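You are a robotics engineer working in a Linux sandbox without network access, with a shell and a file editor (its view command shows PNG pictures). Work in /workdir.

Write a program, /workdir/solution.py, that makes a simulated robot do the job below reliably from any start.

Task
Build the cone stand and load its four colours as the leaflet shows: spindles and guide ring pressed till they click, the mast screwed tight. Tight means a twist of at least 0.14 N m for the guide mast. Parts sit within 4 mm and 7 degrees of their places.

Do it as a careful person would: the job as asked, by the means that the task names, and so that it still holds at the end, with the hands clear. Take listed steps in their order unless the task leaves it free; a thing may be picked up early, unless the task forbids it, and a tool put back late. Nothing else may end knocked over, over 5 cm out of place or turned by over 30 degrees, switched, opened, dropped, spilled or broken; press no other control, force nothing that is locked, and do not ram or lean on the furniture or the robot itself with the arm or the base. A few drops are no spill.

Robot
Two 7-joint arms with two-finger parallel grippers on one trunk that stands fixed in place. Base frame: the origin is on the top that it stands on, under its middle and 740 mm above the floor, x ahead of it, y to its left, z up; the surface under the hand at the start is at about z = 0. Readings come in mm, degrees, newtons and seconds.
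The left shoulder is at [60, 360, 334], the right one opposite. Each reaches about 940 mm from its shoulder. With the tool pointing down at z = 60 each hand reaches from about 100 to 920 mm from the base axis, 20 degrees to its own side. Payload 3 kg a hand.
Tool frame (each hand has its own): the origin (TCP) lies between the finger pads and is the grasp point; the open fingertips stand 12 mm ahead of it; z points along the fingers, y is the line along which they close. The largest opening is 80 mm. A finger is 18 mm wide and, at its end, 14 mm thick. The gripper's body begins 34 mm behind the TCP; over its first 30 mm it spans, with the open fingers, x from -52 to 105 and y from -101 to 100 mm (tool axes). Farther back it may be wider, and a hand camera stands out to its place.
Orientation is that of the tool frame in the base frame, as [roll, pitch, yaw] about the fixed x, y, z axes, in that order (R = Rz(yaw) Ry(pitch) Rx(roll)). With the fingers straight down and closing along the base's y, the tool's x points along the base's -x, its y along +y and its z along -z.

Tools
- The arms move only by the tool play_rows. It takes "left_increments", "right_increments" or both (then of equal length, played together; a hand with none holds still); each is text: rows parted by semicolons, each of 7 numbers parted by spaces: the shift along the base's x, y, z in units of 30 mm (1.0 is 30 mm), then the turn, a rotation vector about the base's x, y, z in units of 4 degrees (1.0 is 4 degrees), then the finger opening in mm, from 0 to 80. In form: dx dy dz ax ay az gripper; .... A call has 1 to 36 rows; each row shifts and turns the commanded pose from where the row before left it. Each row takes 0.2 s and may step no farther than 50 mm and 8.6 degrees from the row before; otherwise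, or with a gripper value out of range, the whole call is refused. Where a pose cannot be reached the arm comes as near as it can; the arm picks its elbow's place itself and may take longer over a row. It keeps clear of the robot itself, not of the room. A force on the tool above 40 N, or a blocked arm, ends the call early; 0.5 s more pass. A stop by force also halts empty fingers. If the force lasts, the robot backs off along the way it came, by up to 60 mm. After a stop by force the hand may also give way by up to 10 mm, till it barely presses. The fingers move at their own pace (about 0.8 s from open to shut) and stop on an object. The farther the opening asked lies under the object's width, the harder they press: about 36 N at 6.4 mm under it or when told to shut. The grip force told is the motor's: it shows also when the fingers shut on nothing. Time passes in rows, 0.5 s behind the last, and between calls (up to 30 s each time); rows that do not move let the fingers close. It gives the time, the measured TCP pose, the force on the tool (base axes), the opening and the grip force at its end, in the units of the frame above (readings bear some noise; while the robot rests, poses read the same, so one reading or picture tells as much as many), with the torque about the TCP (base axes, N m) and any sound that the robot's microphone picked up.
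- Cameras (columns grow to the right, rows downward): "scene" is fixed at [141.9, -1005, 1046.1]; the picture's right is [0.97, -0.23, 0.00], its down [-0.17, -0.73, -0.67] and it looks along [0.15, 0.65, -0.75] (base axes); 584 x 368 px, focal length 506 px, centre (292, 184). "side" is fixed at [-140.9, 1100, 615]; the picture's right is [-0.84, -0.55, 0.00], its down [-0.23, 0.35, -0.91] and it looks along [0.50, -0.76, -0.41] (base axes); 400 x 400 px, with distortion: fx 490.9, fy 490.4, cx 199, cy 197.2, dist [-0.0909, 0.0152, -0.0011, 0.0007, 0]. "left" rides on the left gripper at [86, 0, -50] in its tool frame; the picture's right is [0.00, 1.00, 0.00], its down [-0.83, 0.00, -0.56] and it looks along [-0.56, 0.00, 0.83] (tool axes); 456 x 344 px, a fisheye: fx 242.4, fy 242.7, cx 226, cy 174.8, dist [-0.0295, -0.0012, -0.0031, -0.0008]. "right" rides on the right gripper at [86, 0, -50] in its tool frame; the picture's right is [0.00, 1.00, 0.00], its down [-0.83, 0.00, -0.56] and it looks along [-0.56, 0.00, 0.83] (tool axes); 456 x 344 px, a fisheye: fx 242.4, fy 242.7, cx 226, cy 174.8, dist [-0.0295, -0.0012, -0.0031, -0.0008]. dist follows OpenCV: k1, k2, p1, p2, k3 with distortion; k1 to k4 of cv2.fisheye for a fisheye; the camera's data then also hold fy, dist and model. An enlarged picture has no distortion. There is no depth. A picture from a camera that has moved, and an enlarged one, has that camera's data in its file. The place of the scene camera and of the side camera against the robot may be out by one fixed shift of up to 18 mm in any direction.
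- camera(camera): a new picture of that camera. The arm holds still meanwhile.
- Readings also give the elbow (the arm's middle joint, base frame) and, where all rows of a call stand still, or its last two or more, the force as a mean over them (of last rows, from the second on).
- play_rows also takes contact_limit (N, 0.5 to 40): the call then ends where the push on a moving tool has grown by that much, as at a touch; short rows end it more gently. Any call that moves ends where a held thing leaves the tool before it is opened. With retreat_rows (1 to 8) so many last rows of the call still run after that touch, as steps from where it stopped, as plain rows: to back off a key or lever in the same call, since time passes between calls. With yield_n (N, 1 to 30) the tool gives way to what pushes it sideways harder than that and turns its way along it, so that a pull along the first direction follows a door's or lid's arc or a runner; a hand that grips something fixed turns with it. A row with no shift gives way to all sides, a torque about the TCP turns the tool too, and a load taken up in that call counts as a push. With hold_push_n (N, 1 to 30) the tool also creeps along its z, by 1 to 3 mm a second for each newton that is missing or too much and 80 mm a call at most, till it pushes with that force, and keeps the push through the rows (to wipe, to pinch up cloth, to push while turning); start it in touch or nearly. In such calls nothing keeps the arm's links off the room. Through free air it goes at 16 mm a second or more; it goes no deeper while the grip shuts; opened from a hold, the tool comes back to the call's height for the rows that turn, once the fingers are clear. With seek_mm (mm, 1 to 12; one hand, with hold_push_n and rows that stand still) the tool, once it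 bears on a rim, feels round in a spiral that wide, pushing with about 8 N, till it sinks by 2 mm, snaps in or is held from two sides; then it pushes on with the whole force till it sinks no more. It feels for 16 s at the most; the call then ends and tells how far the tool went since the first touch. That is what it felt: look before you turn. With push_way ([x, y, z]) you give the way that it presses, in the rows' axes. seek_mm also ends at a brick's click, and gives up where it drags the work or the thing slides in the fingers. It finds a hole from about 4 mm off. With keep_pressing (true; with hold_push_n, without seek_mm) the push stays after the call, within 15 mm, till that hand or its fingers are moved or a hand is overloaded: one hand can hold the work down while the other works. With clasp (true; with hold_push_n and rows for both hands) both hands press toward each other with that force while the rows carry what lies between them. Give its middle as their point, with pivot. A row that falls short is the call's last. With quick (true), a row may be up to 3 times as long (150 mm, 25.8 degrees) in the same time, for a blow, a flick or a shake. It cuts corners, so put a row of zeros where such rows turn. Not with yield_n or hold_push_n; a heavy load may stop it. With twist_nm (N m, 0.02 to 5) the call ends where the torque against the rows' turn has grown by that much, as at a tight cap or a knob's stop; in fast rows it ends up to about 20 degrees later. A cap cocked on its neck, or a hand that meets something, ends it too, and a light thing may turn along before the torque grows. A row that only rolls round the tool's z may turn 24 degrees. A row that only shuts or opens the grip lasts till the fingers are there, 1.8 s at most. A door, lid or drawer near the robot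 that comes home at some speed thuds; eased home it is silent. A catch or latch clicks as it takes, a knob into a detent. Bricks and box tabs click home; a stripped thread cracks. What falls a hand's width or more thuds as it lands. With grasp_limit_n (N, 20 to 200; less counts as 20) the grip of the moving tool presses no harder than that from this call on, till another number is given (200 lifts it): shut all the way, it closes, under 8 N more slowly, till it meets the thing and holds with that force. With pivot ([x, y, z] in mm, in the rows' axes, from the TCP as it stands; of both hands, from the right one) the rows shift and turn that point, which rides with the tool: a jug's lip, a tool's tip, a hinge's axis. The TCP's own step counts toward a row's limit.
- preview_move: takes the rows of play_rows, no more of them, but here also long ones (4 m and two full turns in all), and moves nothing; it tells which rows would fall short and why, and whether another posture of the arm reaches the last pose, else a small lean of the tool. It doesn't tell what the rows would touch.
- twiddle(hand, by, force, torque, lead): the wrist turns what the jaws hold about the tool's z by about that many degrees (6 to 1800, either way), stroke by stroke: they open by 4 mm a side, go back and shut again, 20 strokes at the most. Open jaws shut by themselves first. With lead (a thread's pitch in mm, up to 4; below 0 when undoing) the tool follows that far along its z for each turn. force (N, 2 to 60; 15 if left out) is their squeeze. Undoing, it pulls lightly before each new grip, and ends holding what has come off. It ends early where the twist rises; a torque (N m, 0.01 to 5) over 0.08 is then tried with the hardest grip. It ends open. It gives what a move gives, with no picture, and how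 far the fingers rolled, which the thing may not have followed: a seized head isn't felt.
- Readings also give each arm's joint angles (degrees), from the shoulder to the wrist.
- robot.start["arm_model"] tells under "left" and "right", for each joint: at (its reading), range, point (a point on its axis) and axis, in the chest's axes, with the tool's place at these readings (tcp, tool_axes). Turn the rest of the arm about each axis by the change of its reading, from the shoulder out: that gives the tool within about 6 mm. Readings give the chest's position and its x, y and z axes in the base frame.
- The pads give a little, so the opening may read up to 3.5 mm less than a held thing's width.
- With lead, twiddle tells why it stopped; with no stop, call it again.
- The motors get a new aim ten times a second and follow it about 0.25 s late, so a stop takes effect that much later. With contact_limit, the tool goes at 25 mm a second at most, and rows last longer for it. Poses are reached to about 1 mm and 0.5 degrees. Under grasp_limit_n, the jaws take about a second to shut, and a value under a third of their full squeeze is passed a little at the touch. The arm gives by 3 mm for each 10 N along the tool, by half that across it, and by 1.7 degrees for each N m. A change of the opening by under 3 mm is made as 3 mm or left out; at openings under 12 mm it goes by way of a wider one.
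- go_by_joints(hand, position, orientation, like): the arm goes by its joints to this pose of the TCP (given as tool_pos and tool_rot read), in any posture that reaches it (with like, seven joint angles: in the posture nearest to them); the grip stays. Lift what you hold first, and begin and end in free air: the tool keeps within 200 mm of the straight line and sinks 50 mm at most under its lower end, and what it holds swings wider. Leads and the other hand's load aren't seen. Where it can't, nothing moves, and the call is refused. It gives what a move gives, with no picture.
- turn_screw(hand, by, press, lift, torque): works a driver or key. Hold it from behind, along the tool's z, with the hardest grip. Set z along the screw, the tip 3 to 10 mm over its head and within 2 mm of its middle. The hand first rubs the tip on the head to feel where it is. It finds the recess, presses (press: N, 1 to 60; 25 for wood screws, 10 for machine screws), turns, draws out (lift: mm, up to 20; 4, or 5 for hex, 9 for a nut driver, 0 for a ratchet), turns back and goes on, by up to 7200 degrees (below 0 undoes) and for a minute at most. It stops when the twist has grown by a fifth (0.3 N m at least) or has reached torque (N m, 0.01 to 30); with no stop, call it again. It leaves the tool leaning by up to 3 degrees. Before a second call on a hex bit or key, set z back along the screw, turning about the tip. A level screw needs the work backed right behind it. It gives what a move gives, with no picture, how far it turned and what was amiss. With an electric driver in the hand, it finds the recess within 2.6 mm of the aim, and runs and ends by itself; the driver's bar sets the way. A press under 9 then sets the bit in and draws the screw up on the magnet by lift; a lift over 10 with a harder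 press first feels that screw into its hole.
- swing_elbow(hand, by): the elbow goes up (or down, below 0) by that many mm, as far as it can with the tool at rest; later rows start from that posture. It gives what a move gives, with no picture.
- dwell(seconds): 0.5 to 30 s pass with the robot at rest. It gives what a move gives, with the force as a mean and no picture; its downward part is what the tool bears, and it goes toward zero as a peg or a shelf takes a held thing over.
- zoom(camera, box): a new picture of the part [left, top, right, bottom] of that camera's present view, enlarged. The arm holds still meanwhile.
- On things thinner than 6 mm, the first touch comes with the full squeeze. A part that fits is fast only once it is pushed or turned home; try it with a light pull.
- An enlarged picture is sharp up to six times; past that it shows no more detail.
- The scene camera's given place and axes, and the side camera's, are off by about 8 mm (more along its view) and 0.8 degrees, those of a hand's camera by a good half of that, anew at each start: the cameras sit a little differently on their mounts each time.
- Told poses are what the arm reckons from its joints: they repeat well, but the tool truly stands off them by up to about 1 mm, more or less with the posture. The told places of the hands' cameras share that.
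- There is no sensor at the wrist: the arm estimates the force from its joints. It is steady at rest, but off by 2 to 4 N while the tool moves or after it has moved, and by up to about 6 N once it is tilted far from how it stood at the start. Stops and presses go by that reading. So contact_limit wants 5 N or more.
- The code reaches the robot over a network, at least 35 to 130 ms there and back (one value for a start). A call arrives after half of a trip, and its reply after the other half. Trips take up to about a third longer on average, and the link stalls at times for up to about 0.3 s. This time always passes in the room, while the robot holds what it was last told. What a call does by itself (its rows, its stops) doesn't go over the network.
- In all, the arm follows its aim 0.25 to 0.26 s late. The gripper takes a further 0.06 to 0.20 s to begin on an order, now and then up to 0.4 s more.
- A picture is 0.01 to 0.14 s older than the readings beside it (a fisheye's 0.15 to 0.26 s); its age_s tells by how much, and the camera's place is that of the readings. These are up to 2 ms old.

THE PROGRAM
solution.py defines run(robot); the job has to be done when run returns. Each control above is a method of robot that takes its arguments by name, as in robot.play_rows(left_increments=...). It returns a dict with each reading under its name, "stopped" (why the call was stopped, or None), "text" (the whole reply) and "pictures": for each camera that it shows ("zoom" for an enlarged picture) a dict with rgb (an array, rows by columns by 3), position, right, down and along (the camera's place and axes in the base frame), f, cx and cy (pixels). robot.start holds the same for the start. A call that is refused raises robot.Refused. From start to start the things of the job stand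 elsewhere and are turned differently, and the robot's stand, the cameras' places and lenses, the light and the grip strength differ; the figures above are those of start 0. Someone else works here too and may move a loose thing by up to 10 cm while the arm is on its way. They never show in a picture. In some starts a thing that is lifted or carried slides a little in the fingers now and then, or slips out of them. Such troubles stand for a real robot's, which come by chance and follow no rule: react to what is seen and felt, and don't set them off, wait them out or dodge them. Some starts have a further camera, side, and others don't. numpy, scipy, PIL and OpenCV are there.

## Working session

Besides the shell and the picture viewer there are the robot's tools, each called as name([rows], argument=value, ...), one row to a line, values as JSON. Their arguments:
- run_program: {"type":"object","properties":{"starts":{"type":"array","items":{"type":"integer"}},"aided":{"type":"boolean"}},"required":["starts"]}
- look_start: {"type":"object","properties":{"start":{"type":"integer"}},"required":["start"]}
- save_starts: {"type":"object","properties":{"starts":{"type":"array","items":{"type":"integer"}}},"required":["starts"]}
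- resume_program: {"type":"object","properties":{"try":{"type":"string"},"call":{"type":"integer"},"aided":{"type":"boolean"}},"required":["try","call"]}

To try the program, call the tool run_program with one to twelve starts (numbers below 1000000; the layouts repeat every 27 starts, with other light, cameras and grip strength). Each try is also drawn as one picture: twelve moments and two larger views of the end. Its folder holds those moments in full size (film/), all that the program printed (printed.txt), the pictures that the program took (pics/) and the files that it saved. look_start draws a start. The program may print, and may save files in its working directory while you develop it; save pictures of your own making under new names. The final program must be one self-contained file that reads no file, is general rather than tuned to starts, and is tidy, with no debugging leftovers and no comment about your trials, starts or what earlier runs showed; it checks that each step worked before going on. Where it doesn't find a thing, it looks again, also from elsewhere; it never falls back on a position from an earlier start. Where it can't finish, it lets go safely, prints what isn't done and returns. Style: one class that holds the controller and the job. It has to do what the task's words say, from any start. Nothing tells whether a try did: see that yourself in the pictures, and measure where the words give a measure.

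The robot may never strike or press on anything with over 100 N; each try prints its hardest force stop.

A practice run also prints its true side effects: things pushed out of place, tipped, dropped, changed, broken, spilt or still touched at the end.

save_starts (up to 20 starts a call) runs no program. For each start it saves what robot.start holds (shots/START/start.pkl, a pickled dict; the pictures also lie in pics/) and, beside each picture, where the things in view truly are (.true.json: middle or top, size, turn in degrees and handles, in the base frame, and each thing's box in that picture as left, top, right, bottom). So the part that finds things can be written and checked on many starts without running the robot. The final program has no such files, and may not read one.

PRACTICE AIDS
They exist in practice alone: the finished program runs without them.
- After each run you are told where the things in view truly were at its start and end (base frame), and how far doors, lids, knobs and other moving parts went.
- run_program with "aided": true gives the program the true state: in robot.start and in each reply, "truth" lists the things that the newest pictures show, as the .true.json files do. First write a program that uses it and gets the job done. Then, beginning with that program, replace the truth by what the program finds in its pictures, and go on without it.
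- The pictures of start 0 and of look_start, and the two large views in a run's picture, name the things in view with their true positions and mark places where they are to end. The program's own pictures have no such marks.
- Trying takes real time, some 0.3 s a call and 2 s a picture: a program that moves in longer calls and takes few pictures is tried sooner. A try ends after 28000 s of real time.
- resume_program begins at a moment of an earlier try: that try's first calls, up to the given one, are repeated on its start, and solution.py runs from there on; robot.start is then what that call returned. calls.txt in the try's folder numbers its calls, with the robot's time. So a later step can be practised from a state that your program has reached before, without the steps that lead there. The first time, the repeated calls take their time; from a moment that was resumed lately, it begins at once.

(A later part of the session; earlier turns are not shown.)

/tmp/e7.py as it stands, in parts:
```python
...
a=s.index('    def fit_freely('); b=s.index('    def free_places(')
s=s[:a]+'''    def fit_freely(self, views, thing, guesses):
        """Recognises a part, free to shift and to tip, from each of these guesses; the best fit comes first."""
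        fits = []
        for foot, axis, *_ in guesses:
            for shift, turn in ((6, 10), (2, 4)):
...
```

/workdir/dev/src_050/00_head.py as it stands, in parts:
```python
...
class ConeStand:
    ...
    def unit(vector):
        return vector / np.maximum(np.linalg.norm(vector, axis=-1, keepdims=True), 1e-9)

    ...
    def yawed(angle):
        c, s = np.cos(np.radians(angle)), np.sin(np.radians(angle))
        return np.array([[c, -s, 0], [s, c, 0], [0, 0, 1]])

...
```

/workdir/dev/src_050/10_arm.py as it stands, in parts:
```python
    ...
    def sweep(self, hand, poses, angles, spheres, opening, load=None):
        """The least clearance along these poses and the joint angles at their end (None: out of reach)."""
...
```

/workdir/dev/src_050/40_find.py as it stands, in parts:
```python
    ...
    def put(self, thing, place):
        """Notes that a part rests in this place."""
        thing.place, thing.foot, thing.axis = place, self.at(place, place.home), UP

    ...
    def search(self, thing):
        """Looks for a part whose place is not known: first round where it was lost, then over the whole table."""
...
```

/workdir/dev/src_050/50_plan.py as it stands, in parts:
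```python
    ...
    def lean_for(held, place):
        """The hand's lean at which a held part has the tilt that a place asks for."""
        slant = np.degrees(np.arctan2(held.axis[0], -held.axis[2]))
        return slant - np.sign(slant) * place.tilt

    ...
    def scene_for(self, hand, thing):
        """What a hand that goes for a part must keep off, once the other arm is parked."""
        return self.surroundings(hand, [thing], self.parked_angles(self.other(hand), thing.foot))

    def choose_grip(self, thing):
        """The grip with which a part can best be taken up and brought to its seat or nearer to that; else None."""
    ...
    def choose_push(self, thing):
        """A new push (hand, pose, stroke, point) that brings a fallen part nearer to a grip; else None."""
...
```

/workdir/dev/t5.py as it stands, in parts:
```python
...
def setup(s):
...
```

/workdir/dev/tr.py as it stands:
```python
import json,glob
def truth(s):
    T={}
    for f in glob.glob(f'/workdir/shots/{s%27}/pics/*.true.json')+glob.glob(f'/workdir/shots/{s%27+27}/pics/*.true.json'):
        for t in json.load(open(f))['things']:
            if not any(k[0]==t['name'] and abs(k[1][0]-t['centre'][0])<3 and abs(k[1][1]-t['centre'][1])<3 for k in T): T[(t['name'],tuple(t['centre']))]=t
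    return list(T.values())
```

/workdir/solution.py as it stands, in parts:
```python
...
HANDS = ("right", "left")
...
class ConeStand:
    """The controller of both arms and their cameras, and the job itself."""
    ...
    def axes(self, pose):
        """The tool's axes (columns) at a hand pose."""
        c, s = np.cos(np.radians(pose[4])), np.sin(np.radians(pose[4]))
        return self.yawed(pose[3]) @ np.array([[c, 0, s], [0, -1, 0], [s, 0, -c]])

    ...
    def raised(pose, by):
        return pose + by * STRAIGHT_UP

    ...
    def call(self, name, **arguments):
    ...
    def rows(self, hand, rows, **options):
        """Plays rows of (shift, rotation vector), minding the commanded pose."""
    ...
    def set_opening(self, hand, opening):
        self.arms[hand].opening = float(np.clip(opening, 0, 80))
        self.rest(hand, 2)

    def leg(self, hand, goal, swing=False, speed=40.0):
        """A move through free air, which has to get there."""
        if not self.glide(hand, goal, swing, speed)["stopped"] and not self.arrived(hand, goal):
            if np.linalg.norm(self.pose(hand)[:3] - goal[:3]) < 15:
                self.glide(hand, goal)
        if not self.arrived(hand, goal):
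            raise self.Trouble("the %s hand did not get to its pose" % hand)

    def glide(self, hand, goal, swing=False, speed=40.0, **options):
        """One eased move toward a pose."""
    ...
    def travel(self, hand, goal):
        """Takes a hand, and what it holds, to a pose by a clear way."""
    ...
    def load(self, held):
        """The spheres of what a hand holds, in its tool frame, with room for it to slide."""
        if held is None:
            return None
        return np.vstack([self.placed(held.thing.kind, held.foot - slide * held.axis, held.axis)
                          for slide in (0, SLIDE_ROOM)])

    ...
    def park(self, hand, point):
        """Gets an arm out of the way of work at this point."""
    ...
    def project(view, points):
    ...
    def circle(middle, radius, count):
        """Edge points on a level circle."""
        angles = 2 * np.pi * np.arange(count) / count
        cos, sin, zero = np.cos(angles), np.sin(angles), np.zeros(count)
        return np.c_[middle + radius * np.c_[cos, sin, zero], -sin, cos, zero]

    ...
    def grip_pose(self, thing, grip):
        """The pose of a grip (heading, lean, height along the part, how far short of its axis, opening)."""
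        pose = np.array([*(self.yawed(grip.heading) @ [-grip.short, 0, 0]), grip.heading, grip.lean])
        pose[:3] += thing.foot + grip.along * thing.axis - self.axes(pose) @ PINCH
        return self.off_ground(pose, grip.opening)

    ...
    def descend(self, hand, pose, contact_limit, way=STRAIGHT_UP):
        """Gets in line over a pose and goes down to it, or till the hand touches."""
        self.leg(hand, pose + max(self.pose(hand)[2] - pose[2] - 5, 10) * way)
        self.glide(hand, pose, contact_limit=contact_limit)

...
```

```bash
cd /workdir; cat dev/t5.py; cat dev/t46.py; cat dev/t48.py; cat dev/drop.py; cat dev/pins_only.py; cat dev/mk.sh; nproc
```

```text
from off import *
from tr import truth
np.set_printoptions(precision=0,suppress=True,linewidth=160)
def setup(s):
    st=pickle.load(open(f'/workdir/shots/{s}/start.pkl','rb')); c=make(st); U=truth(s)
    g=lambda n:[t for t in U if n in t['name']]
    b=g('base')[0]; c.slabs['plate']=np.array([*b['centre'][:2],b['yaw']+90.])
    if g('leaflet'):
        l=g('leaflet')[0]; a=l['yaw']+90; c.slabs['sheet']=np.array([*(l['centre'][:2]-96*c.yawed(a)[:2,0]),a])
    pins=g('mast')+g('cone spindle')
    p=pins[0]; a=p['yaw']+90
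    if not g('mast'): return None
    c.slabs['block']=np.array([*(p['centre'][:2]-100*c.yawed(a)[:2,0]),a])
    for th,sl in zip(c.things[:5],(100,50,0,-50,-100)): c.put(th,c.slot(th.kind,(float(sl),0.)))
    for th,t in zip(c.things[5:9],g('pad')): th.foot=np.array([*t['centre'][:2],0.])
    for th in c.things[9:]:
        t=g(th.tint+' embroidery' if th.kind=='cone' else 'guide ring')
        if t: th.foot=np.array([*t[0]['centre'][:2],0.])
    c.colour_plan=list(G['COLOURS']); c.assign_seats()
    return c
def dest(c,g):
    h=g.hand; th=g.held.thing
    sc=c.surroundings(h,[th],c.parked_angles(c.other(h),th.foot))
    return next(c.placings(h,g.held,th.foot,sc))
if __name__=='__main__':
  for s in map(int,sys.argv[1:]):
    c=setup(s)
    if c is None: continue
    c.arms['left'].facing=0.; out=[]; t0=time.time()
    for th in c.things:
        if th.foot is None: out.append('?'); continue
        try:
            g=c.choose_grip(th); h=g.hand; d=dest(c,g)
            out.append('%s%s%d%s'%(th.kind[0],h[0].upper(),g.lean,'' if d[1] is th.goal else '>'+d[1].slab)+(' %s c%.0f'%(th.foot[:2],g.cost) if th.kind=='ring' else ''))
            c.arms[h].facing=None; o=c.other(h); c.arms[o].facing=c.parked_angles(o,th.foot)[0]
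        except c.Trouble as e: out.append('FAIL %s %s'%(th.kind,th.foot))
        c.put(th,th.goal)
    print(s,' '.join(out),round(time.time()-t0),flush=True)
import sys; sys.path.insert(0,'/workdir/dev')
from off import *
import copy
def case(run,n,foot,axis=UP):
    d=loadrun(run); e=[e for e in d['views'] if e['n']<=n][-1]
    c,v=restore(d,e)
    for t in c.things:
        if not hasattr(t,'hemmed_in'): t.hemmed_in=False
    print(run,n,e['n'],'slabs',c.slabs['block'],c.slabs['plate'])
    for t in c.things:
        if t.place is None: print('   ',t.name,t.foot,t.axis)
    pads=[t for t in c.things if t.kind=='pad' and not t.done]
    t=min(pads,key=lambda t: 0 if t.foot is None else c.apart(t.foot,foot))
    t.foot=np.array(foot,float)
    return c,t
if __name__=='__main__':
    for run,n,foot in (('043_start136',427,[209.3,209.6,19.6]),('043_start139',483,[147.9,271.6,0])):
        c,t=case(run,n,foot)
        print(t.axis)
        for h in ('left','right'):
            sp=c.scene_for(h,t)
            print(h,[(l,len(c.grips(h,t,l,sp))) for l in (0,12,22,32,42,50,-12,-22)])
from t5 import *
# rods lying against slab edges
kind=sys.argv[1]; rng=np.random.default_rng(int(sys.argv[2])); res=[]
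for k in range(int(sys.argv[3])):
    s=int(rng.integers(0,27)); c=setup(s)
    if c is None: continue
    i=0 if kind=='mast' else int(rng.integers(1,5)); th=c.things[i]
    if i:
        for t in c.things[:5]:
            if t is not th: c.put(t,t.goal)
    th.place=None; c.arms['left'].facing=0.
    name,side=[('plate',90),('plate',90),('block',-90),('block',-90),('plate',0),('plate',180),('plate',-90),('block',90)][int(rng.integers(0,8))]
    sl=c.slabs[name]; half=G['SLABS'][name]['half']
    if name=='block' and abs(c.wrap(sl[2]))>90: side=-side
    n=c.yawed(sl[2]+side)[:,0]; t=np.cross(UP,n)*rng.choice([-1,1]); hw,hl=(half[1],half[0]) if side%180 else half
    u=rng.uniform(-hl+30,hl-30); mid=np.array([*sl[:2],0])+hw*n+u*t
    L=172 if kind=='mast' else 84; o0,o1=(8.8,12.7) if kind=='mast' else (8.7,6.8)
    f=mid-L/2*t+o0*(n+UP); e=mid+L/2*t+o1*(n+UP); th.foot,th.axis=f,c.unit(e-f)
    own=c.placed(kind,th.foot,th.axis)
    if c.gap(own,np.vstack([c.slab_spheres(),c.standing([th])]))<-3: continue
    t0=time.time(); out=[]; ok=False
    for step in range(5):
        if c.choose_grip(th): out.append('GRIP'); ok=True; break
        r=c.choose_push(th)
        if r is None: out.append('none(%d)'%len(list(c.freeing_shifts(th)))); break
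        top=r[3][2]>4
        out.append('%s%.0f@%.0f/t%.0f/l%.0f'%('top' if top else 'end',np.linalg.norm(r[2]),c.wrap(c.bearing(r[2])-c.bearing(th.axis)),c.wrap(r[1][3]-c.bearing(r[2])),r[1][4]))
        th.pushed_at.append(r[3]); th.foot=th.foot+r[2]*(0.4 if top else 1-10/np.linalg.norm(r[2]))
    res.append(ok); print(s,i,name,side,'u%.0f'%u,' '.join(out),'%.0fs'%(time.time()-t0),flush=True)
print(sum(res),'of',len(res))


# ---- dev only: lets go of things on purpose in mid-carry, to practise the recovery
_rng = np.random.default_rng(int(_time.time() * 1000) % 100000)
_DROP = {}
_leg = ConeStand.leg
def _leg2(self, hand, goal, swing=False, speed=40.0):
    arm = self.arms[hand]
    if swing and arm.held is not None and _DROP.get(id(arm.held.thing), 0) < _PLAN.get(arm.held.thing.kind, 0) and _rng.random() < _CHANCE[arm.held.thing.kind]:
        _DROP[id(arm.held.thing)] = _DROP.get(id(arm.held.thing), 0) + 1
        mids = self.between(hand, self.pose(hand), goal, _rng.uniform(0.05, 1, 20), True)
        mid = next((m for m in mids if _GUTTER and not self.ground(m[None, :3])), mids[0])
        _leg(self, hand, mid, True, speed)
        _log('DROP', arm.held.thing.name, self.held_foot(hand))
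        self.set_opening(hand, 80); self.call('dwell', seconds=1.0)
        self.lose(hand)
    return _leg(self, hand, goal, swing, speed)
ConeStand.leg = _leg2
_PLAN = dict(mast=1, spindle=1, pad=1, cone=1, ring=1); _CHANCE = dict(mast=0.6, spindle=0.5, pad=0.3, cone=0.4, ring=0.6)
_persist = ConeStand.persist
def _persist2(self, step, *a, **k):
    try:
        return _persist(self, step, *a, **k)
    except ConeStand.Stuck as e:
        if step.__name__ == 'g' and a and hasattr(a[0], 'kind'):
            _log('GAVE UP', a[0].name, e); raise
        raise
ConeStand.persist = _persist2
_GUTTER = False

# ---- dev only: stop after the pins
_PLAN = dict(mast=1, spindle=1); _CHANCE = dict(mast=1.0, spindle=0.6)
_adv = ConeStand.advance
def _adv2(self, thing):
    if thing.kind == 'pad': raise ConeStand.Stuck('pins done')
    return _adv(self, thing)
ConeStand.advance = _adv2
cd /workdir; cat src/*.py dev/hooks.py > solution.py; python -m py_compile solution.py && echo built
2
```

save_starts(starts=[174,177])

```text
shots/174: start.pkl, pics/000_scene.true.json, pics/000_right.true.json, pics/000_left.true.json, pics/000_side.true.json
shots/177: start.pkl, pics/000_scene.true.json, pics/000_right.true.json, pics/000_left.true.json, pics/000_side.true.json
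```

```bash
cd /workdir; cat > dev/exp_hook.py <<'E'


def run(robot):
    c = ConeStand(robot)
    np.set_printoptions(precision=1, suppress=True)
    h = 'left'
    for k in HANDS:
        x, y = c.pose(k)[:2]; c.leg(k, np.array([min(x, 440), y, 360, 180, 0]))
    pad = [x for x in c.things if x.kind == 'pad'][0]
    home = np.array([410., 394, 0]); pad.foot = home.copy()
    def where():
        r = c.call('camera', camera=h)
        t = min([t for t in r['truth'] if 'felt pad' in t['name']], key=lambda t: np.linalg.norm(t['centre'] - pad.foot))
        return np.array(t['centre']) * [1, 1, 0], t['tilt']
    c.leg(h, np.array([430, 394, 200, 180, 30.]))
    def back():
        g = c.grip_pose(pad, SimpleNamespace(heading=180, lean=50, along=4.5, opening=74, short=0))
        c.arms[h].opening = 74
        c.leg(h, c.raised(g, 30)); c.leg(h, g, speed=12); c.set_opening(h, 52.5); c.call('dwell', seconds=0.7)
        g[:2] += (home - pad.foot)[:2]; c.leg(h, g, speed=8); c.set_opening(h, 74); c.leg(h, c.raised(g, 60)); pad.foot = home.copy()
    back()
    for side, out, aside, deep in [(1, 0, 0, 5), (1, 0, 1.5, 5), (1, 0, -1.5, 5), (1, 0, 3, 5), (1, 0, -3, 5), (1, 0, 4.5, 5), (1, 0, -4.5, 5), (1, 0, 7, 5), (1, 0, -7, 5),
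                                   (1, 3, 0, 5), (1, 6, 0, 5), (1, 3, 2, 5), (1, 3, -2, 5), (-1, 0, 0, 5), (-1, 2, 2, 5), (-1, 2, -2, 5)]:
        pose = np.array([0, 0, 0, 180, 50], float)
        pose[:3] = pad.foot + [out, aside, 9 - deep] - c.axes(pose) @ [-9, 47 * side, 12]
        c.arms[h].opening = 80.0
        c.leg(h, c.raised(pose, 40)); c.descend(h, pose, 6)
        z = c.pose(h)[2] - pose[2]; f0 = c.state[h + '_contact_force']; e = c.pose(h)[:2] - pose[:2]
        r = c.glide(h, c.pose(h) + [30, 0, 0, 0, 0], contact_limit=15); f2 = c.state[h + '_contact_force']
        c.glide(h, c.raised(c.pose(h), 90), speed=15.); p, tilt = where()
        print(side, out, aside, 'z %.1f' % z, e, f0, f2, bool(r['stopped']), p - pad.foot, tilt); pad.foot = p
        back()
E
cat src/*.py dev/exp_hook.py > solution.py
cat > dev/t49.py <<'E'
from t5 import *
import json
c=setup(174)
j=json.load(open('/workdir/runs/050_start174/pics/439_right.json')); im=cv2.imread('/workdir/runs/050_start174/pics/439_right.png')
lens=dict(j); v=SimpleNamespace(lens=lens,eye=np.array(j['position']),axes=np.array([j['right'],j['down'],j['along']]).T)
k=3; im=cv2.resize(im,None,fx=k,fy=k,interpolation=cv2.INTER_CUBIC)
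def dots(P,col):
    for u in c.project(v,np.array(P,float)): cv2.circle(im,tuple(((u+.5)*k).astype(int)),1,col,-1)
for x in (0,-25,-50,-75,-100): dots([[x,y,0] for y in range(-300,400,4)],(0,0,255) if x%50==0 else (0,200,255))
for r,z in ((50,0),(60,0)): dots(c.circle(np.array([0,0,z]),r,90)[:,:3],(0,255,0))
for r in (70,85,100): dots(c.circle(np.array([60,360,0]),r,120)[:,:3],(255,0,0))
cv2.imwrite('/tmp/a.png',im[:,500:])
E
cd dev; python t49.py
```

```text
(no output)
```

run_program(starts=[177], aided=true)

```text
start 177: the program ran to its end; ended at 307 s after 218 calls; force stops 0; side effects: none; picture: runs/052_start177/film.png
truly, at the start (base frame, mm): cone stand base middle [321.0, 0.0, 8.0], turned -102.0 degrees; felt pad middle [162.0, 239.0, 5.0], turned -90.0 degrees; red embroidery cone middle [403.0, -188.0, 50.0], turned -108.0 degrees; felt pad middle [297.0, 335.0, 5.0], turned -81.0 degrees; yellow embroidery cone middle [201.0, -231.0, 50.0], turned -126.0 degrees; felt pad middle [399.0, 294.0, 5.0], turned -101.0 degrees; green embroidery cone middle [508.0, -215.0, 50.0], turned -71.0 degrees; felt pad middle [410.0, 394.0, 5.0], turned -100.0 degrees; blue embroidery cone middle [315.0, -206.0, 50.0], turned -88.0 degrees; cone spindle middle [282.0, 196.0, 52.0], turned -96.0 degrees; cone spindle middle [331.0, 191.0, 52.0], turned -96.0 degrees; cone spindle middle [381.0, 186.0, 52.0], turned -96.0 degrees; cone spindle middle [431.0, 181.0, 52.0], turned -96.0 degrees; guide mast middle [481.0, 177.0, 95.0], turned -96.0 degrees; guide ring middle [383.0, -383.0, 13.0], turned -114.0 degrees; yarn cake middle [740.0, -165.0, 550.0], turned -89.0 degrees
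truly, at the end (base frame, mm): cone stand base middle [321.0, 0.0, 8.0], turned -102.0 degrees; felt pad middle [162.0, 239.0, 5.0], turned -90.0 degrees; red embroidery cone middle [403.0, -188.0, 50.0], turned -108.0 degrees; felt pad middle [297.0, 335.0, 5.0], turned -81.0 degrees; yellow embroidery cone middle [201.0, -231.0, 50.0], turned -126.0 degrees; felt pad middle [404.0, 294.0, 5.0], turned -101.0 degrees; green embroidery cone middle [508.0, -215.0, 50.0], turned -71.0 degrees; felt pad middle [408.0, 395.0, 5.0], turned -105.0 degrees; blue embroidery cone middle [315.0, -206.0, 50.0], turned -88.0 degrees; cone spindle middle [282.0, 196.0, 52.0], turned -96.0 degrees; cone spindle middle [331.0, 191.0, 52.0], turned -96.0 degrees; cone spindle middle [381.0, 186.0, 52.0], turned -96.0 degrees; cone spindle middle [431.0, 181.0, 52.0], turned -96.0 degrees; guide mast middle [481.0, 177.0, 95.0], turned -96.0 degrees; guide ring middle [383.0, -383.0, 13.0], turned -114.0 degrees; spindle block middle [381.0, 186.0, 10.0], turned -96.0 degrees
1 0 0 z 4.7 [-0.4  0.6] [0.9, -1.4, -0.9] [0.8, -0.4, -1.5] False [-2.  1.  0.] 0
1 0 1.5 z 5.1 [ 0.5 -0.8] [1.2, -0.1, -1.7] [0.8, -0.7, -1.2] False [ 0. -1.  0.] 0
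1 0 -1.5 z 4.7 [-0.3  0.2] [1.1, -0.5, -1.8] [0.2, -1.3, -1.3] False [ 0. -1.  0.] 0
1 0 3 z 5.0 [-0.3 -0.3] [0.3, -0.8, -1.3] [-0.1, -0.9, -1.9] False [ 1. -1.  0.] 0
1 0 -3 z 4.9 [-0.6  0.1] [0.5, -0.8, -1.2] [0.2, -0.8, -1.6] False [0. 0. 0.] 0
1 0 4.5 z 4.9 [0.6 0.3] [0.6, -0.7, -0.5] [0.8, -1.4, -1.3] False [1. 0. 0.] 0
1 0 -4.5 z 4.9 [ 0.1 -0.2] [0.9, -0.8, -0.5] [0.9, -0.5, -1.3] False [ 2. -1.  0.] 0
1 0 7 z 4.9 [-0.  -0.2] [0.3, -0.7, -1.0] [0.6, -0.7, -1.4] False [3. 0. 0.] 0
1 0 -7 z 4.7 [-0.1  0.7] [-0.9, -0.6, 0.0] [0.3, -1.3, -1.3] False [0. 0. 0.] 0
1 3 0 z 4.9 [-0.1 -0.5] [0.1, -1.0, -1.5] [0.7, 0.1, -1.1] False [ 1. -1.  0.] 0
1 6 0 z 4.8 [0.2 0. ] [0.7, -0.5, 0.5] [0.3, -0.9, -1.7] False [ 6. -1.  0.] 0
1 3 2 z 4.9 [-0.5 -0.2] [1.0, -0.3, -0.9] [1.2, -0.2, -1.7] False [ 3. -1.  0.] 0
1 3 -2 z 5.2 [0.1 0. ] [1.5, -1.4, 1.0] [1.7, -0.7, -1.3] False [ 0. -1.  0.] 0
-1 0 0 z 0.3 [0.3 0.5] [1.5, -1.1, -0.2] [-1.5, -1.2, 4.4] False [27.  1.  0.] 0
-1 2 2 z 2.3 [-0.5  0.4] [0.7, -1.1, -0.1] [-0.6, -0.1, 2.2] False [27.  2.  0.] 1
-1 2 -2 z 1.0 [1.1 0.8] [0.4, 0.2, 2.3] [-2.0, -0.9, 3.2] False [30. -2.  0.] 0
```

View /tmp/a.png

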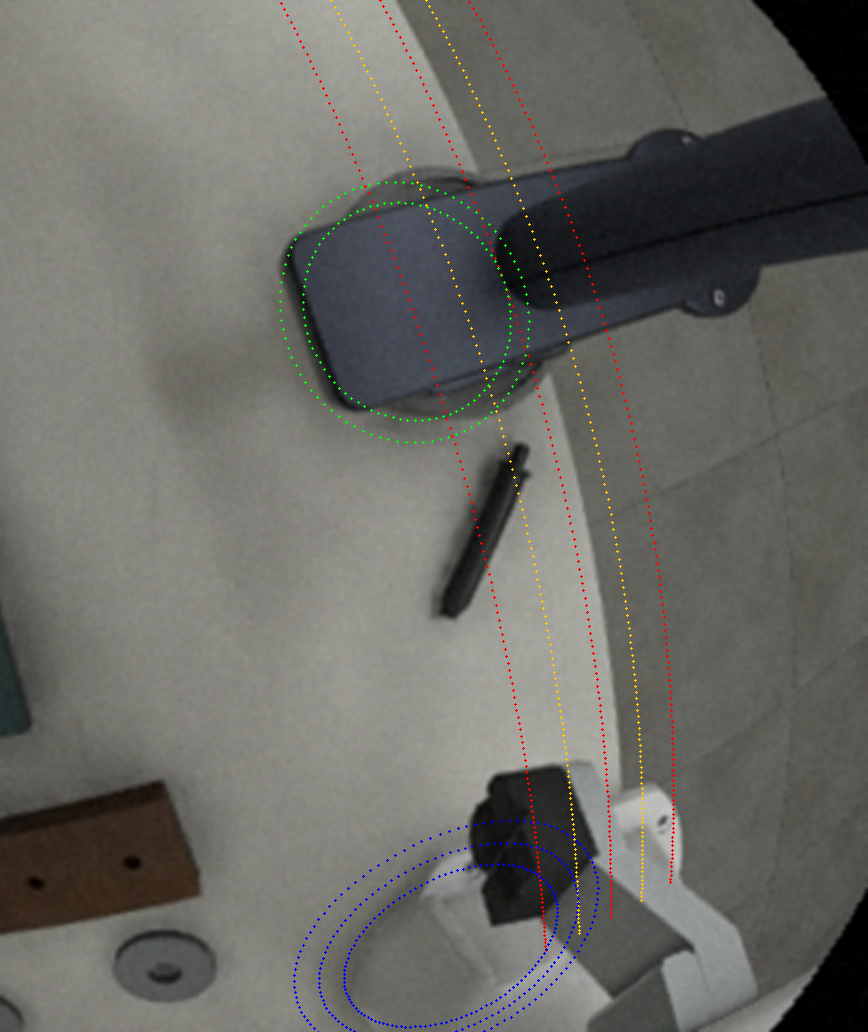

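```bash
cd /workdir; python - <<'E'
s=open('dev/exp_hook.py').read()
a=s.index('    for side, out'); b=s.index('        pose = np.array([0, 0, 0, 180, 50]')
s=s[:a]+'''    for side, out, aside, deep in [(-1, o, a, 4) for o, a in [(0, 0), (0, 3), (0, -3), (0, 4.5), (0, -4.5), (0, 6), (0, -6), (0, 9), (0, -9), (3, 0), (5, 0), (7, 0), (9, 0), (3, 3), (3, -3), (5, 2), (5, -2), (-3, 0), (-3, 3), (-3, -3)]]:
'''+s[b:]
open('dev/exp_hook.py','w').write(s)
E
cat src/*.py dev/exp_hook.py > solution.py
```

```text
(no output)
```

run_program(starts=[177], aided=true)

```text
start 177: the program ran to its end; ended at 378 s after 270 calls; force stops 0; side effects: none; picture: runs/053_start177/film.png
truly, at the start (base frame, mm): cone stand base middle [321.0, 0.0, 8.0], turned -102.0 degrees; felt pad middle [162.0, 239.0, 5.0], turned -90.0 degrees; red embroidery cone middle [403.0, -188.0, 50.0], turned -108.0 degrees; felt pad middle [297.0, 335.0, 5.0], turned -81.0 degrees; yellow embroidery cone middle [201.0, -231.0, 50.0], turned -126.0 degrees; felt pad middle [399.0, 294.0, 5.0], turned -101.0 degrees; green embroidery cone middle [508.0, -215.0, 50.0], turned -71.0 degrees; felt pad middle [410.0, 394.0, 5.0], turned -100.0 degrees; blue embroidery cone middle [315.0, -206.0, 50.0], turned -88.0 degrees; cone spindle middle [282.0, 196.0, 52.0], turned -96.0 degrees; cone spindle middle [331.0, 191.0, 52.0], turned -96.0 degrees; cone spindle middle [381.0, 186.0, 52.0], turned -96.0 degrees; cone spindle middle [431.0, 181.0, 52.0], turned -96.0 degrees; guide mast middle [481.0, 177.0, 95.0], turned -96.0 degrees; guide ring middle [383.0, -383.0, 13.0], turned -114.0 degrees; yarn cake middle [740.0, -165.0, 550.0], turned -89.0 degrees
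truly, at the end (base frame, mm): cone stand base middle [321.0, 0.0, 8.0], turned -102.0 degrees; felt pad middle [162.0, 239.0, 5.0], turned -90.0 degrees; red embroidery cone middle [403.0, -188.0, 50.0], turned -108.0 degrees; felt pad middle [297.0, 335.0, 5.0], turned -81.0 degrees; yellow embroidery cone middle [201.0, -231.0, 50.0], turned -126.0 degrees; felt pad middle [399.0, 294.0, 5.0], turned -101.0 degrees; green embroidery cone middle [508.0, -215.0, 50.0], turned -71.0 degrees; felt pad middle [410.0, 394.0, 5.0], turned -105.0 degrees; blue embroidery cone middle [315.0, -206.0, 50.0], turned -88.0 degrees; cone spindle middle [282.0, 196.0, 52.0], turned -96.0 degrees; cone spindle middle [331.0, 191.0, 52.0], turned -96.0 degrees; cone spindle middle [381.0, 186.0, 52.0], turned -96.0 degrees; cone spindle middle [431.0, 181.0, 52.0], turned -96.0 degrees; guide mast middle [481.0, 177.0, 95.0], turned -96.0 degrees; guide ring middle [383.0, -383.0, 13.0], turned -114.0 degrees; spindle block middle [381.0, 186.0, 10.0], turned -96.0 degrees
-1 0 0 z -0.0 [-0.2  0.3] [1.1, -0.7, -1.1] [-1.5, -0.4, 3.3] False [26.  0.  0.] 0
-1 0 3 z 4.0 [0.1 0.6] [0.7, -1.6, -0.6] [0.6, -1.6, -1.2] False [1. 0. 0.] 0
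-1 0 -3 z 0.9 [0.4 0.5] [0.8, -0.2, -0.5] [-2.6, -1.9, 1.5] False [25. -3.  0.] 0
-1 0 4.5 z 4.4 [0.3 0.6] [0.0, -1.0, -2.0] [-0.6, -1.4, -1.5] False [1. 0. 0.] 0
-1 0 -4.5 z 3.9 [-0.6 -0.4] [0.6, -0.7, -1.4] [0.1, -0.1, -0.5] False [4. 0. 0.] 0
-1 0 6 z 2.9 [ 0.5 -0.4] [0.4, -1.5, 2.0] [0.5, -1.0, 1.5] False [5. 0. 0.] 0
-1 0 -6 z 3.7 [-0.5  0. ] [1.2, -0.8, -0.6] [0.9, -1.0, -1.7] False [3. 0. 0.] 0
-1 0 9 z 3.9 [-0.   0.3] [1.3, -0.4, -1.5] [-0.5, -0.3, -1.1] False [-1.  0.  0.] 0
-1 0 -9 z 3.8 [-0.1 -0.1] [0.3, -0.5, 0.0] [0.9, -1.0, -1.5] False [ 4. -1.  0.] 0
-1 3 0 z 0.6 [-0.2  0.2] [0.2, -1.1, 2.6] [-0.6, 0.0, 3.2] False [29.  0.  0.] 0
-1 5 0 z 1.9 [0.1 0. ] [0.9, 0.0, -0.9] [-2.3, -0.5, 3.5] False [29.  0.  0.] 0
-1 7 0 z 3.7 [ 0.6 -0.4] [1.5, -1.3, 0.0] [0.3, 0.1, -1.4] False [-1.  0.  0.] 0
-1 9 0 z 3.8 [-0.8  0.3] [2.1, -0.2, -1.6] [0.6, -0.2, -0.5] False [1. 0. 0.] 0
-1 3 3 z 3.6 [ 0.8 -0.3] [1.8, -0.2, 1.0] [0.3, -0.9, -2.0] False [1. 0. 0.] 0
-1 3 -3 z 3.7 [0.2 0.3] [0.7, -0.3, -0.6] [-0.1, 0.0, -1.3] False [2. 0. 0.] 0
-1 5 2 z 4.5 [-0.2 -0.2] [0.3, -0.7, -0.8] [-0.7, -1.3, -1.1] False [1. 0. 0.] 0
-1 5 -2 z 4.0 [-0.5  0. ] [1.3, -1.5, -1.0] [0.4, -0.7, -1.4] False [0. 0. 0.] 0
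-1 -3 0 z -0.3 [0.4 0.3] [1.8, -0.3, 0.9] [-0.2, -0.6, 4.8] False [24.  0.  0.] 0
-1 -3 3 z 3.8 [-0.2  0.4] [1.2, -0.9, 0.2] [0.6, -1.2, -1.2] False [-1.  0.  0.] 0
-1 -3 -3 z 3.7 [-0.1  0.1] [0.9, 0.3, -1.5] [0.3, -0.5, -0.3] False [3. 0. 0.] 0
```

```bash
cd /workdir/dev; cat > t50.py <<'E'
from t5 import *
import itertools
c=setup(177)
for t in c.things[:5]: c.put(t,t.goal)
th=c.things[5]
for t in c.things[6:9]: t.foot=None
c.slabs['block']=None
base=c.arms['left'].foot
for b in (-110,-95,-75,-50,-20,10,40,70,95):
    out=[]
    for D in (100,104,108,112,116,120,124,128):
        th.foot=base+c.yawed(b)@[D,0,0]; best=[]
        for h in ('left','right'):
            sp=c.scene_for(h,th); near=sp[np.linalg.norm(sp[:,:3]-th.foot,axis=1)<330]
            for phi,side,lean in itertools.product(range(-60,61,10),(1,-1),(50,56,42)):
                pose=np.array([0,0,0,b+180+phi,lean],float)
                pose[:3]=th.foot-c.yawed(pose[3])@[3,0,-5]-c.axes(pose)@[-9,47*side,12]
                g=c.sweep(h,[pose],None,sp,80)[0]
                best.append((round(g,1),h[0],phi,side,lean))
        out.append('%d:%s'%(D,' '.join(map(str,max(best)))))
    print(b,' | '.join(out),flush=True)
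E
python t50.py
```

```text
-110 100:-1.0 r 10 1 56 | 104:-1.0 r 10 1 56 | 108:-1.0 r 10 1 56 | 112:-1.0 r 10 1 56 | 116:2.5 l 10 1 50 | 120:6.5 l 10 1 50 | 124:7.6 l 30 1 42 | 128:10.5 l 20 1 42
-95 100:-1.0 r 60 1 56 | 104:-1.0 r 60 1 56 | 108:-1.0 r 60 1 56 | 112:-1.0 r 60 1 56 | 116:-0.1 r -20 -1 42 | 120:3.9 r -20 -1 42 | 124:7.6 r -20 -1 42 | 128:11.6 l 30 1 42
-75 100:-1.0 r 60 1 56 | 104:-1.0 r 60 1 56 | 108:-1.0 r 60 1 56 | 112:-1.0 r 60 1 56 | 116:2.5 l 10 1 50 | 120:6.5 l 10 1 50 | 124:7.6 r 30 1 42 | 128:11.6 l -30 -1 42
-50 100:-1.0 r 60 1 56 | 104:-1.0 r 60 1 56 | 108:-1.0 r 60 1 56 | 112:-1.0 r 60 1 56 | 116:2.5 r 10 1 50 | 120:6.5 r 10 1 50 | 124:7.6 r 30 1 42 | 128:11.6 r 30 1 42
-20 100:-1.0 r 40 1 56 | 104:-1.0 r 40 1 56 | 108:-1.0 r 40 1 56 | 112:-1.0 r 40 1 56 | 116:2.5 r 10 1 50 | 120:6.5 r 10 1 50 | 124:7.6 r 30 1 42 | 128:11.6 r 30 1 42
10 100:-1.0 r -10 1 56 | 104:-1.0 r -10 1 56 | 108:-1.0 r -10 1 56 | 112:-1.0 r -10 1 56 | 116:2.5 l 10 1 50 | 120:6.5 l 10 1 50 | 124:7.6 r -30 -1 42 | 128:11.6 l 30 1 42
40 100:-1.0 r -50 1 56 | 104:-1.0 r -50 1 56 | 108:-1.0 r -50 1 56 | 112:-1.0 r -50 1 56 | 116:2.5 l 10 1 50 | 120:6.5 l 10 1 50 | 124:7.6 l 30 1 42 | 128:11.6 l 30 1 42
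70 100:-1.0 l 60 1 56 | 104:-1.0 l 60 1 56 | 108:-1.0 l 60 1 56 | 112:-1.0 l 60 1 56 | 116:2.5 l 10 1 50 | 120:6.5 l 10 1 50 | 124:7.6 l 30 1 42 | 128:11.6 l 30 1 42
95 100:-1.0 l 60 1 56 | 104:-1.0 l 60 1 56 | 108:-1.0 l 60 1 56 | 112:-1.0 l 60 1 56 | 116:2.5 l 10 1 50 | 120:6.5 l 10 1 50 | 124:7.6 l 30 1 42 | 128:11.6 l 30 1 42
```

```bash
cd /workdir/dev; cat > t51.py <<'E'
from t5 import *
c=setup(174)
th=c.things[4]
for t in c.things[:4]: c.put(t,t.goal)
th.place=None; c.arms['right'].facing=0.
for mid,yaw in (((4,104),70),((4,104),0),((0,75),0),((70,0),90),((60,50),130),((-30,150),90),((-30,200),0),((20,-110),90),((-35,-120),20),((100,0),0)):
    th.axis=c.unit(c.yawed(yaw)@[1,0,-0.02]); th.foot=np.array([*mid,7.8])-42*th.axis
    t0=time.time(); g=c.choose_grip(th)
    r=None if g else c.choose_push(th)
    print(mid,yaw,g and (g.hand,round(g.heading),g.lean,g.along,round(g.cost),round(c.lean_for(g.held,th.goal))),r and r[:3],round(time.time()-t0),flush=True)
E
python t51.py
```

```text
(4, 104) 70 ('right', 235, 42, 56, 56, -49) None 5
(4, 104) 0 ('right', 225, 42, 56, 69, -50) None 4
(0, 75) 0 None ('right', array([ 71.,  82.,  18., 232.,  50.]), array([-89.,  13.,   0.])) 11
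(70, 0) 90 None None 43
(60, 50) 130 None None 25
(-30, 150) 90 None ('left', array([-36., 218.,  18.,  75.,  36.]), array([ -0., -20.,   0.])) 31
(-30, 200) 0 None ('left', array([-94., 198.,  18.,  15.,  24.]), array([20.,  0.,  0.])) 42
(20, -110) 90 ('left', 285, -22, 56, 52, -113) None 5
(-35, -120) 20 None ('left', array([ 27., -94.,  18., -70., -24.]), array([-19.,  -7.,   0.])) 4
(100, 0) 0 None ('right', array([133.,  -3.,  25.,   0., -24.]), array([30.,  0.,  0.])) 7
```

```bash
cd /workdir; for f in $(grep -l "def probe(h, poses)" runs/*/solution.py); do d=$(dirname $f); echo $d; cat $d/printed.txt | cut -c1-700; done | head -20; cat > dev/exp_base2.py <<'E'


def run(robot):
    import re, pickle
    c = ConeStand(robot); out = []
    def probe(h, poses):
        place, axes = c.arms[h].aim; rows = []
        for p in poses:
            A = c.axes(p); rows.append(np.r_[(p[:3] - place) / 30, Rotation.from_matrix(A @ axes.T).as_rotvec(degrees=True) / 4, 80]); place, axes = p[:3], A
        return robot.preview_move(**{h + '_increments': ';'.join(' '.join('%.5f' % v for v in r) for r in rows)})['text']
    def hook(base, b, D, phi, side, lean):
        pose = np.array([0, 0, 0, b + 180 + phi, lean], float)
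        pose[:3] = base + c.yawed(b) @ [D, 0, 0] - c.yawed(pose[3]) @ [3, 0, -5] - c.axes(pose) @ [-9, 47 * side, 12]
        return pose
    for h in HANDS:
        x, y = c.pose(h)[:2]; c.leg(h, np.array([min(x, 440), y, 360, 180, 0]))
    base = c.arms['left'].foot; rs = np.arange(140, 88, -2)
    c.park('right', base + [150, -100, 0])
    for b in (-100, -75, -50, -15, 20, 60):
        bb = max(b, -60); p = np.array([*(base + c.yawed(bb) @ [380, 0, 0])[:2], 300, bb + 180, 20]); c.travel('left', p)
        for lean in (50, 53):
            for side in (1, -1):
                for phi in (0, 12, 24, 36):
                    ps = [hook(base, b, D, side * phi, side, lean) for D in rs]
                    first = hook(base, b, 220 if b > -80 else 170, side * phi, side, lean)
                    t = probe('left', [c.raised(first, 100), first] + ps)
                    out.append(('left', b, lean, side, phi, ps, t))
    pickle.dump(dict(out=out, rs=rs), open('data.pkl', 'wb'))
    print(out[25][6][:500])
E
cat src/*.py dev/exp_base2.py > solution.py
```

```text
runs/038_start135
Traceback (most recent call last):
  File "solution.py", line 2041, in run
    p = np.array([*(base + c.yawed(b) @ [330, 0, 0])[:2], 300, b + 180, 20]); c.travel('left', p)
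                                                                              ~~~~~~~~^^^^^^^^^^^
  File "solution.py", line 594, in travel
    raise self.Trouble("there is no clear way for the %s hand" % hand)
<run_path>.ConeStand.Trouble: there is no clear way for the left hand
runs/039_start135
-75 105 there is no clear way for the right hand
left hand would fall short: row 14, 15, 16, 17, 18, 19, 20, 21, 22, 23, 24 (row 14: the arm would meet the robot's body; short by 6.0 mm and 0.0 degrees; no clear posture reaches the last pose from here; it does with the tool turned by [30.0, 3.0, 0.0] degrees about the base axes)
```

run_program(starts=[177], aided=true)

```text
start 177: the program ran to its end; ended at 40 s after 110 calls; force stops 0; side effects: none; picture: runs/054_start177/film.png
truly, at the start (base frame, mm): cone stand base middle [321.0, 0.0, 8.0], turned -102.0 degrees; felt pad middle [162.0, 239.0, 5.0], turned -90.0 degrees; red embroidery cone middle [403.0, -188.0, 50.0], turned -108.0 degrees; felt pad middle [297.0, 335.0, 5.0], turned -81.0 degrees; yellow embroidery cone middle [201.0, -231.0, 50.0], turned -126.0 degrees; felt pad middle [399.0, 294.0, 5.0], turned -101.0 degrees; green embroidery cone middle [508.0, -215.0, 50.0], turned -71.0 degrees; felt pad middle [410.0, 394.0, 5.0], turned -100.0 degrees; blue embroidery cone middle [315.0, -206.0, 50.0], turned -88.0 degrees; cone spindle middle [282.0, 196.0, 52.0], turned -96.0 degrees; cone spindle middle [331.0, 191.0, 52.0], turned -96.0 degrees; cone spindle middle [381.0, 186.0, 52.0], turned -96.0 degrees; cone spindle middle [431.0, 181.0, 52.0], turned -96.0 degrees; guide mast middle [481.0, 177.0, 95.0], turned -96.0 degrees; guide ring middle [383.0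, -383.0, 13.0], turned -114.0 degrees; yarn cake middle [740.0, -165.0, 550.0], turned -89.0 degrees
truly, at the end (base frame, mm): cone stand base middle [321.0, 0.0, 8.0], turned -102.0 degrees; felt pad middle [162.0, 239.0, 5.0], turned -90.0 degrees; red embroidery cone middle [403.0, -188.0, 50.0], turned -108.0 degrees; felt pad middle [297.0, 335.0, 5.0], turned -81.0 degrees; yellow embroidery cone middle [201.0, -231.0, 50.0], turned -126.0 degrees; felt pad middle [399.0, 294.0, 5.0], turned -101.0 degrees; green embroidery cone middle [508.0, -215.0, 50.0], turned -71.0 degrees; felt pad middle [410.0, 394.0, 5.0], turned -100.0 degrees; blue embroidery cone middle [315.0, -206.0, 50.0], turned -88.0 degrees; cone spindle middle [282.0, 196.0, 52.0], turned -96.0 degrees; cone spindle middle [331.0, 191.0, 52.0], turned -96.0 degrees; cone spindle middle [381.0, 186.0, 52.0], turned -96.0 degrees; cone spindle middle [431.0, 181.0, 52.0], turned -96.0 degrees; guide mast middle [481.0, 177.0, 95.0], turned -96.0 degrees; guide ring middle [383.0, -383.0, 13.0], turned -114.0 degrees
left hand would fall short: row 2, 3, 26, 27, 28 (row 2: the arm would meet the robot's body; short by 60.0 mm and 0.0 degrees; no clear posture reaches the last pose from here; it does with the tool turned by [27.0, 14.0, 0.0] degrees about the base axes)
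```

```bash
cd /workdir/dev; cat > t52.py <<'E'
from t5 import *
import re
d=pickle.load(open('/workdir/runs/054_start177/data.pkl','rb')); rs=d['rs']; c=setup(177); c.slabs['block']=None
for t in c.things: t.foot=None
th=c.things[5]; th.foot=np.array([150,250,0.]); sp=c.scene_for('left',th)
rows={}
for h,b,lean,side,phi,ps,t in d['out']:
    m=re.search(r'fall short: row ([\d, ]+)',t); bad=set(map(int,re.findall(r'\d+',m.group(1)))) if m else set()
    ok=[D for i,D in enumerate(rs) if i+3 not in bad]
    mod=[D for D,p in zip(rs,ps) if c.sweep(h,[p],None,sp,80)[0]>0]
    rows.setdefault((b,lean,side),[]).append('%2d: %3s/%3s'%(phi,min(ok) if ok else '-',min(mod) if mod else '-'))
for k,v in rows.items(): print(k,'   '.join(v))
E
python t52.py
```

```text
(-100, 50, 1)  0:   -/118   12:   -/  -   24:  98/  -   36: 100/  -
(-100, 50, -1)  0: 114/  -   12:   -/  -   24:   -/  -   36:   -/116
(-100, 53, 1)  0:   -/112   12:   -/  -   24:   -/  -   36:  98/  -
(-100, 53, -1)  0: 108/  -   12:   -/  -   24:   -/  -   36:   -/  -
(-75, 50, 1)  0: 110/  -   12: 102/114   24:   -/116   36: 100/116
(-75, 50, -1)  0: 114/118   12: 104/114   24:  96/116   36: 100/  -
(-75, 53, 1)  0: 104/  -   12:  96/114   24:   -/114   36: 100/116
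(-75, 53, -1)  0: 108/112   12: 100/114   24:  94/114   36:  98/  -
(-50, 50, 1)  0: 114/118   12: 104/114   24:  98/116   36: 102/116
(-50, 50, -1)  0: 114/118   12: 104/114   24:  98/116   36: 102/116
(-50, 53, 1)  0: 106/112   12:  98/114   24:  98/114   36: 100/116
(-50, 53, -1)  0: 108/112   12: 100/114   24:  96/114   36: 100/116
(-15, 50, 1)  0: 114/118   12: 104/114   24:  96/116   36:  98/116
(-15, 50, -1)  0: 110/118   12: 100/114   24:  98/116   36: 100/116
(-15, 53, 1)  0: 108/112   12: 100/114   24:  94/114   36:  98/116
(-15, 53, -1)  0: 104/112   12:  96/114   24:  96/114   36:  98/116
(20, 50, 1)  0: 112/118   12: 104/114   24:  94/116   36:  96/116
(20, 50, -1)  0: 106/118   12:  96/114   24:  94/116   36:  98/116
(20, 53, 1)  0: 106/112   12:  98/114   24:  90/114   36:  94/116
(20, 53, -1)  0: 100/112   12:  90/114   24:  92/114   36:  96/116
(60, 50, 1)  0: 104/118   12:  96/114   24:  90/116   36:  90/116
(60, 50, -1)  0:  98/118   12:  90/114   24:  90/116   36:  90/116
(60, 53, 1)  0:  98/112   12:  90/114   24:  90/114   36:  90/116
(60, 53, -1)  0:  92/112   12:  90/114   24:  90/114   36:  90/116
```

```bash
cd /workdir; grep -n "(50,)\|-12, -22" dev/good_033.py dev/cand_036.py | head; grep -n "short\|drag\|PAD_SHORTS\|PAD_DRAG" src/*.py dev/hooks.py | cut -c1-170
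```

```text
dev/good_033.py:1550:                  for hand in HANDS for lean in (0, 12, 22, 32, 42, -12, -22)]
dev/cand_036.py:1555:                  for hand in HANDS for lean in (0, 12, 22, 32, 42, -12, -22)]
src/00_head.py:69:PAD_SHORTS, PAD_DRAG = (6, 11), 32.0  # a pad by an arm's base is pinched this far short of its middle and dragged out
src/50_plan.py:4:        """The pose of a grip (heading, lean, height along the part, how far short of its axis, opening)."""
src/50_plan.py:5:        pose = np.array([*(self.yawed(grip.heading) @ [-grip.short, 0, 0]), grip.heading, grip.lean])
src/50_plan.py:138:        """The grips (heading, along, short, opening) that may do for a part, each with what speaks against it."""
src/50_plan.py:143:                yield from ((first + turn, part["grips"][0], by, part["opening"], 20 * by) for by in PAD_SHORTS)
src/50_plan.py:155:        for heading, along, short, opening, dislike in self.ways_to_grip(thing, lean):
src/50_plan.py:156:            grip = SimpleNamespace(hand=hand, heading=heading, lean=lean, along=along, short=short,
src/50_plan.py:159:            grip.way, grip.drag = self.way_out(hand, thing, pose), self.yawed(heading) @ [-PAD_DRAG * (short > 0), 0, 0]
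src/50_plan.py:163:                           for one in np.linspace(pose, pose + [*grip.drag, 0, 0], 4 if short else 1))):
src/60_job.py:305:            if grip.short:
src/60_job.py:306:                self.nudge(hand, grip.drag, 10, contact_limit=10)
dev/hooks.py:53:_wrap('choose_grip', lambda s, r, t: _log('NO GRIP', t.name, t.foot) if r is None else _log('GRIP', t.name, t.foot, '' if t.axis[2] == 1 else np.round(t.a
```

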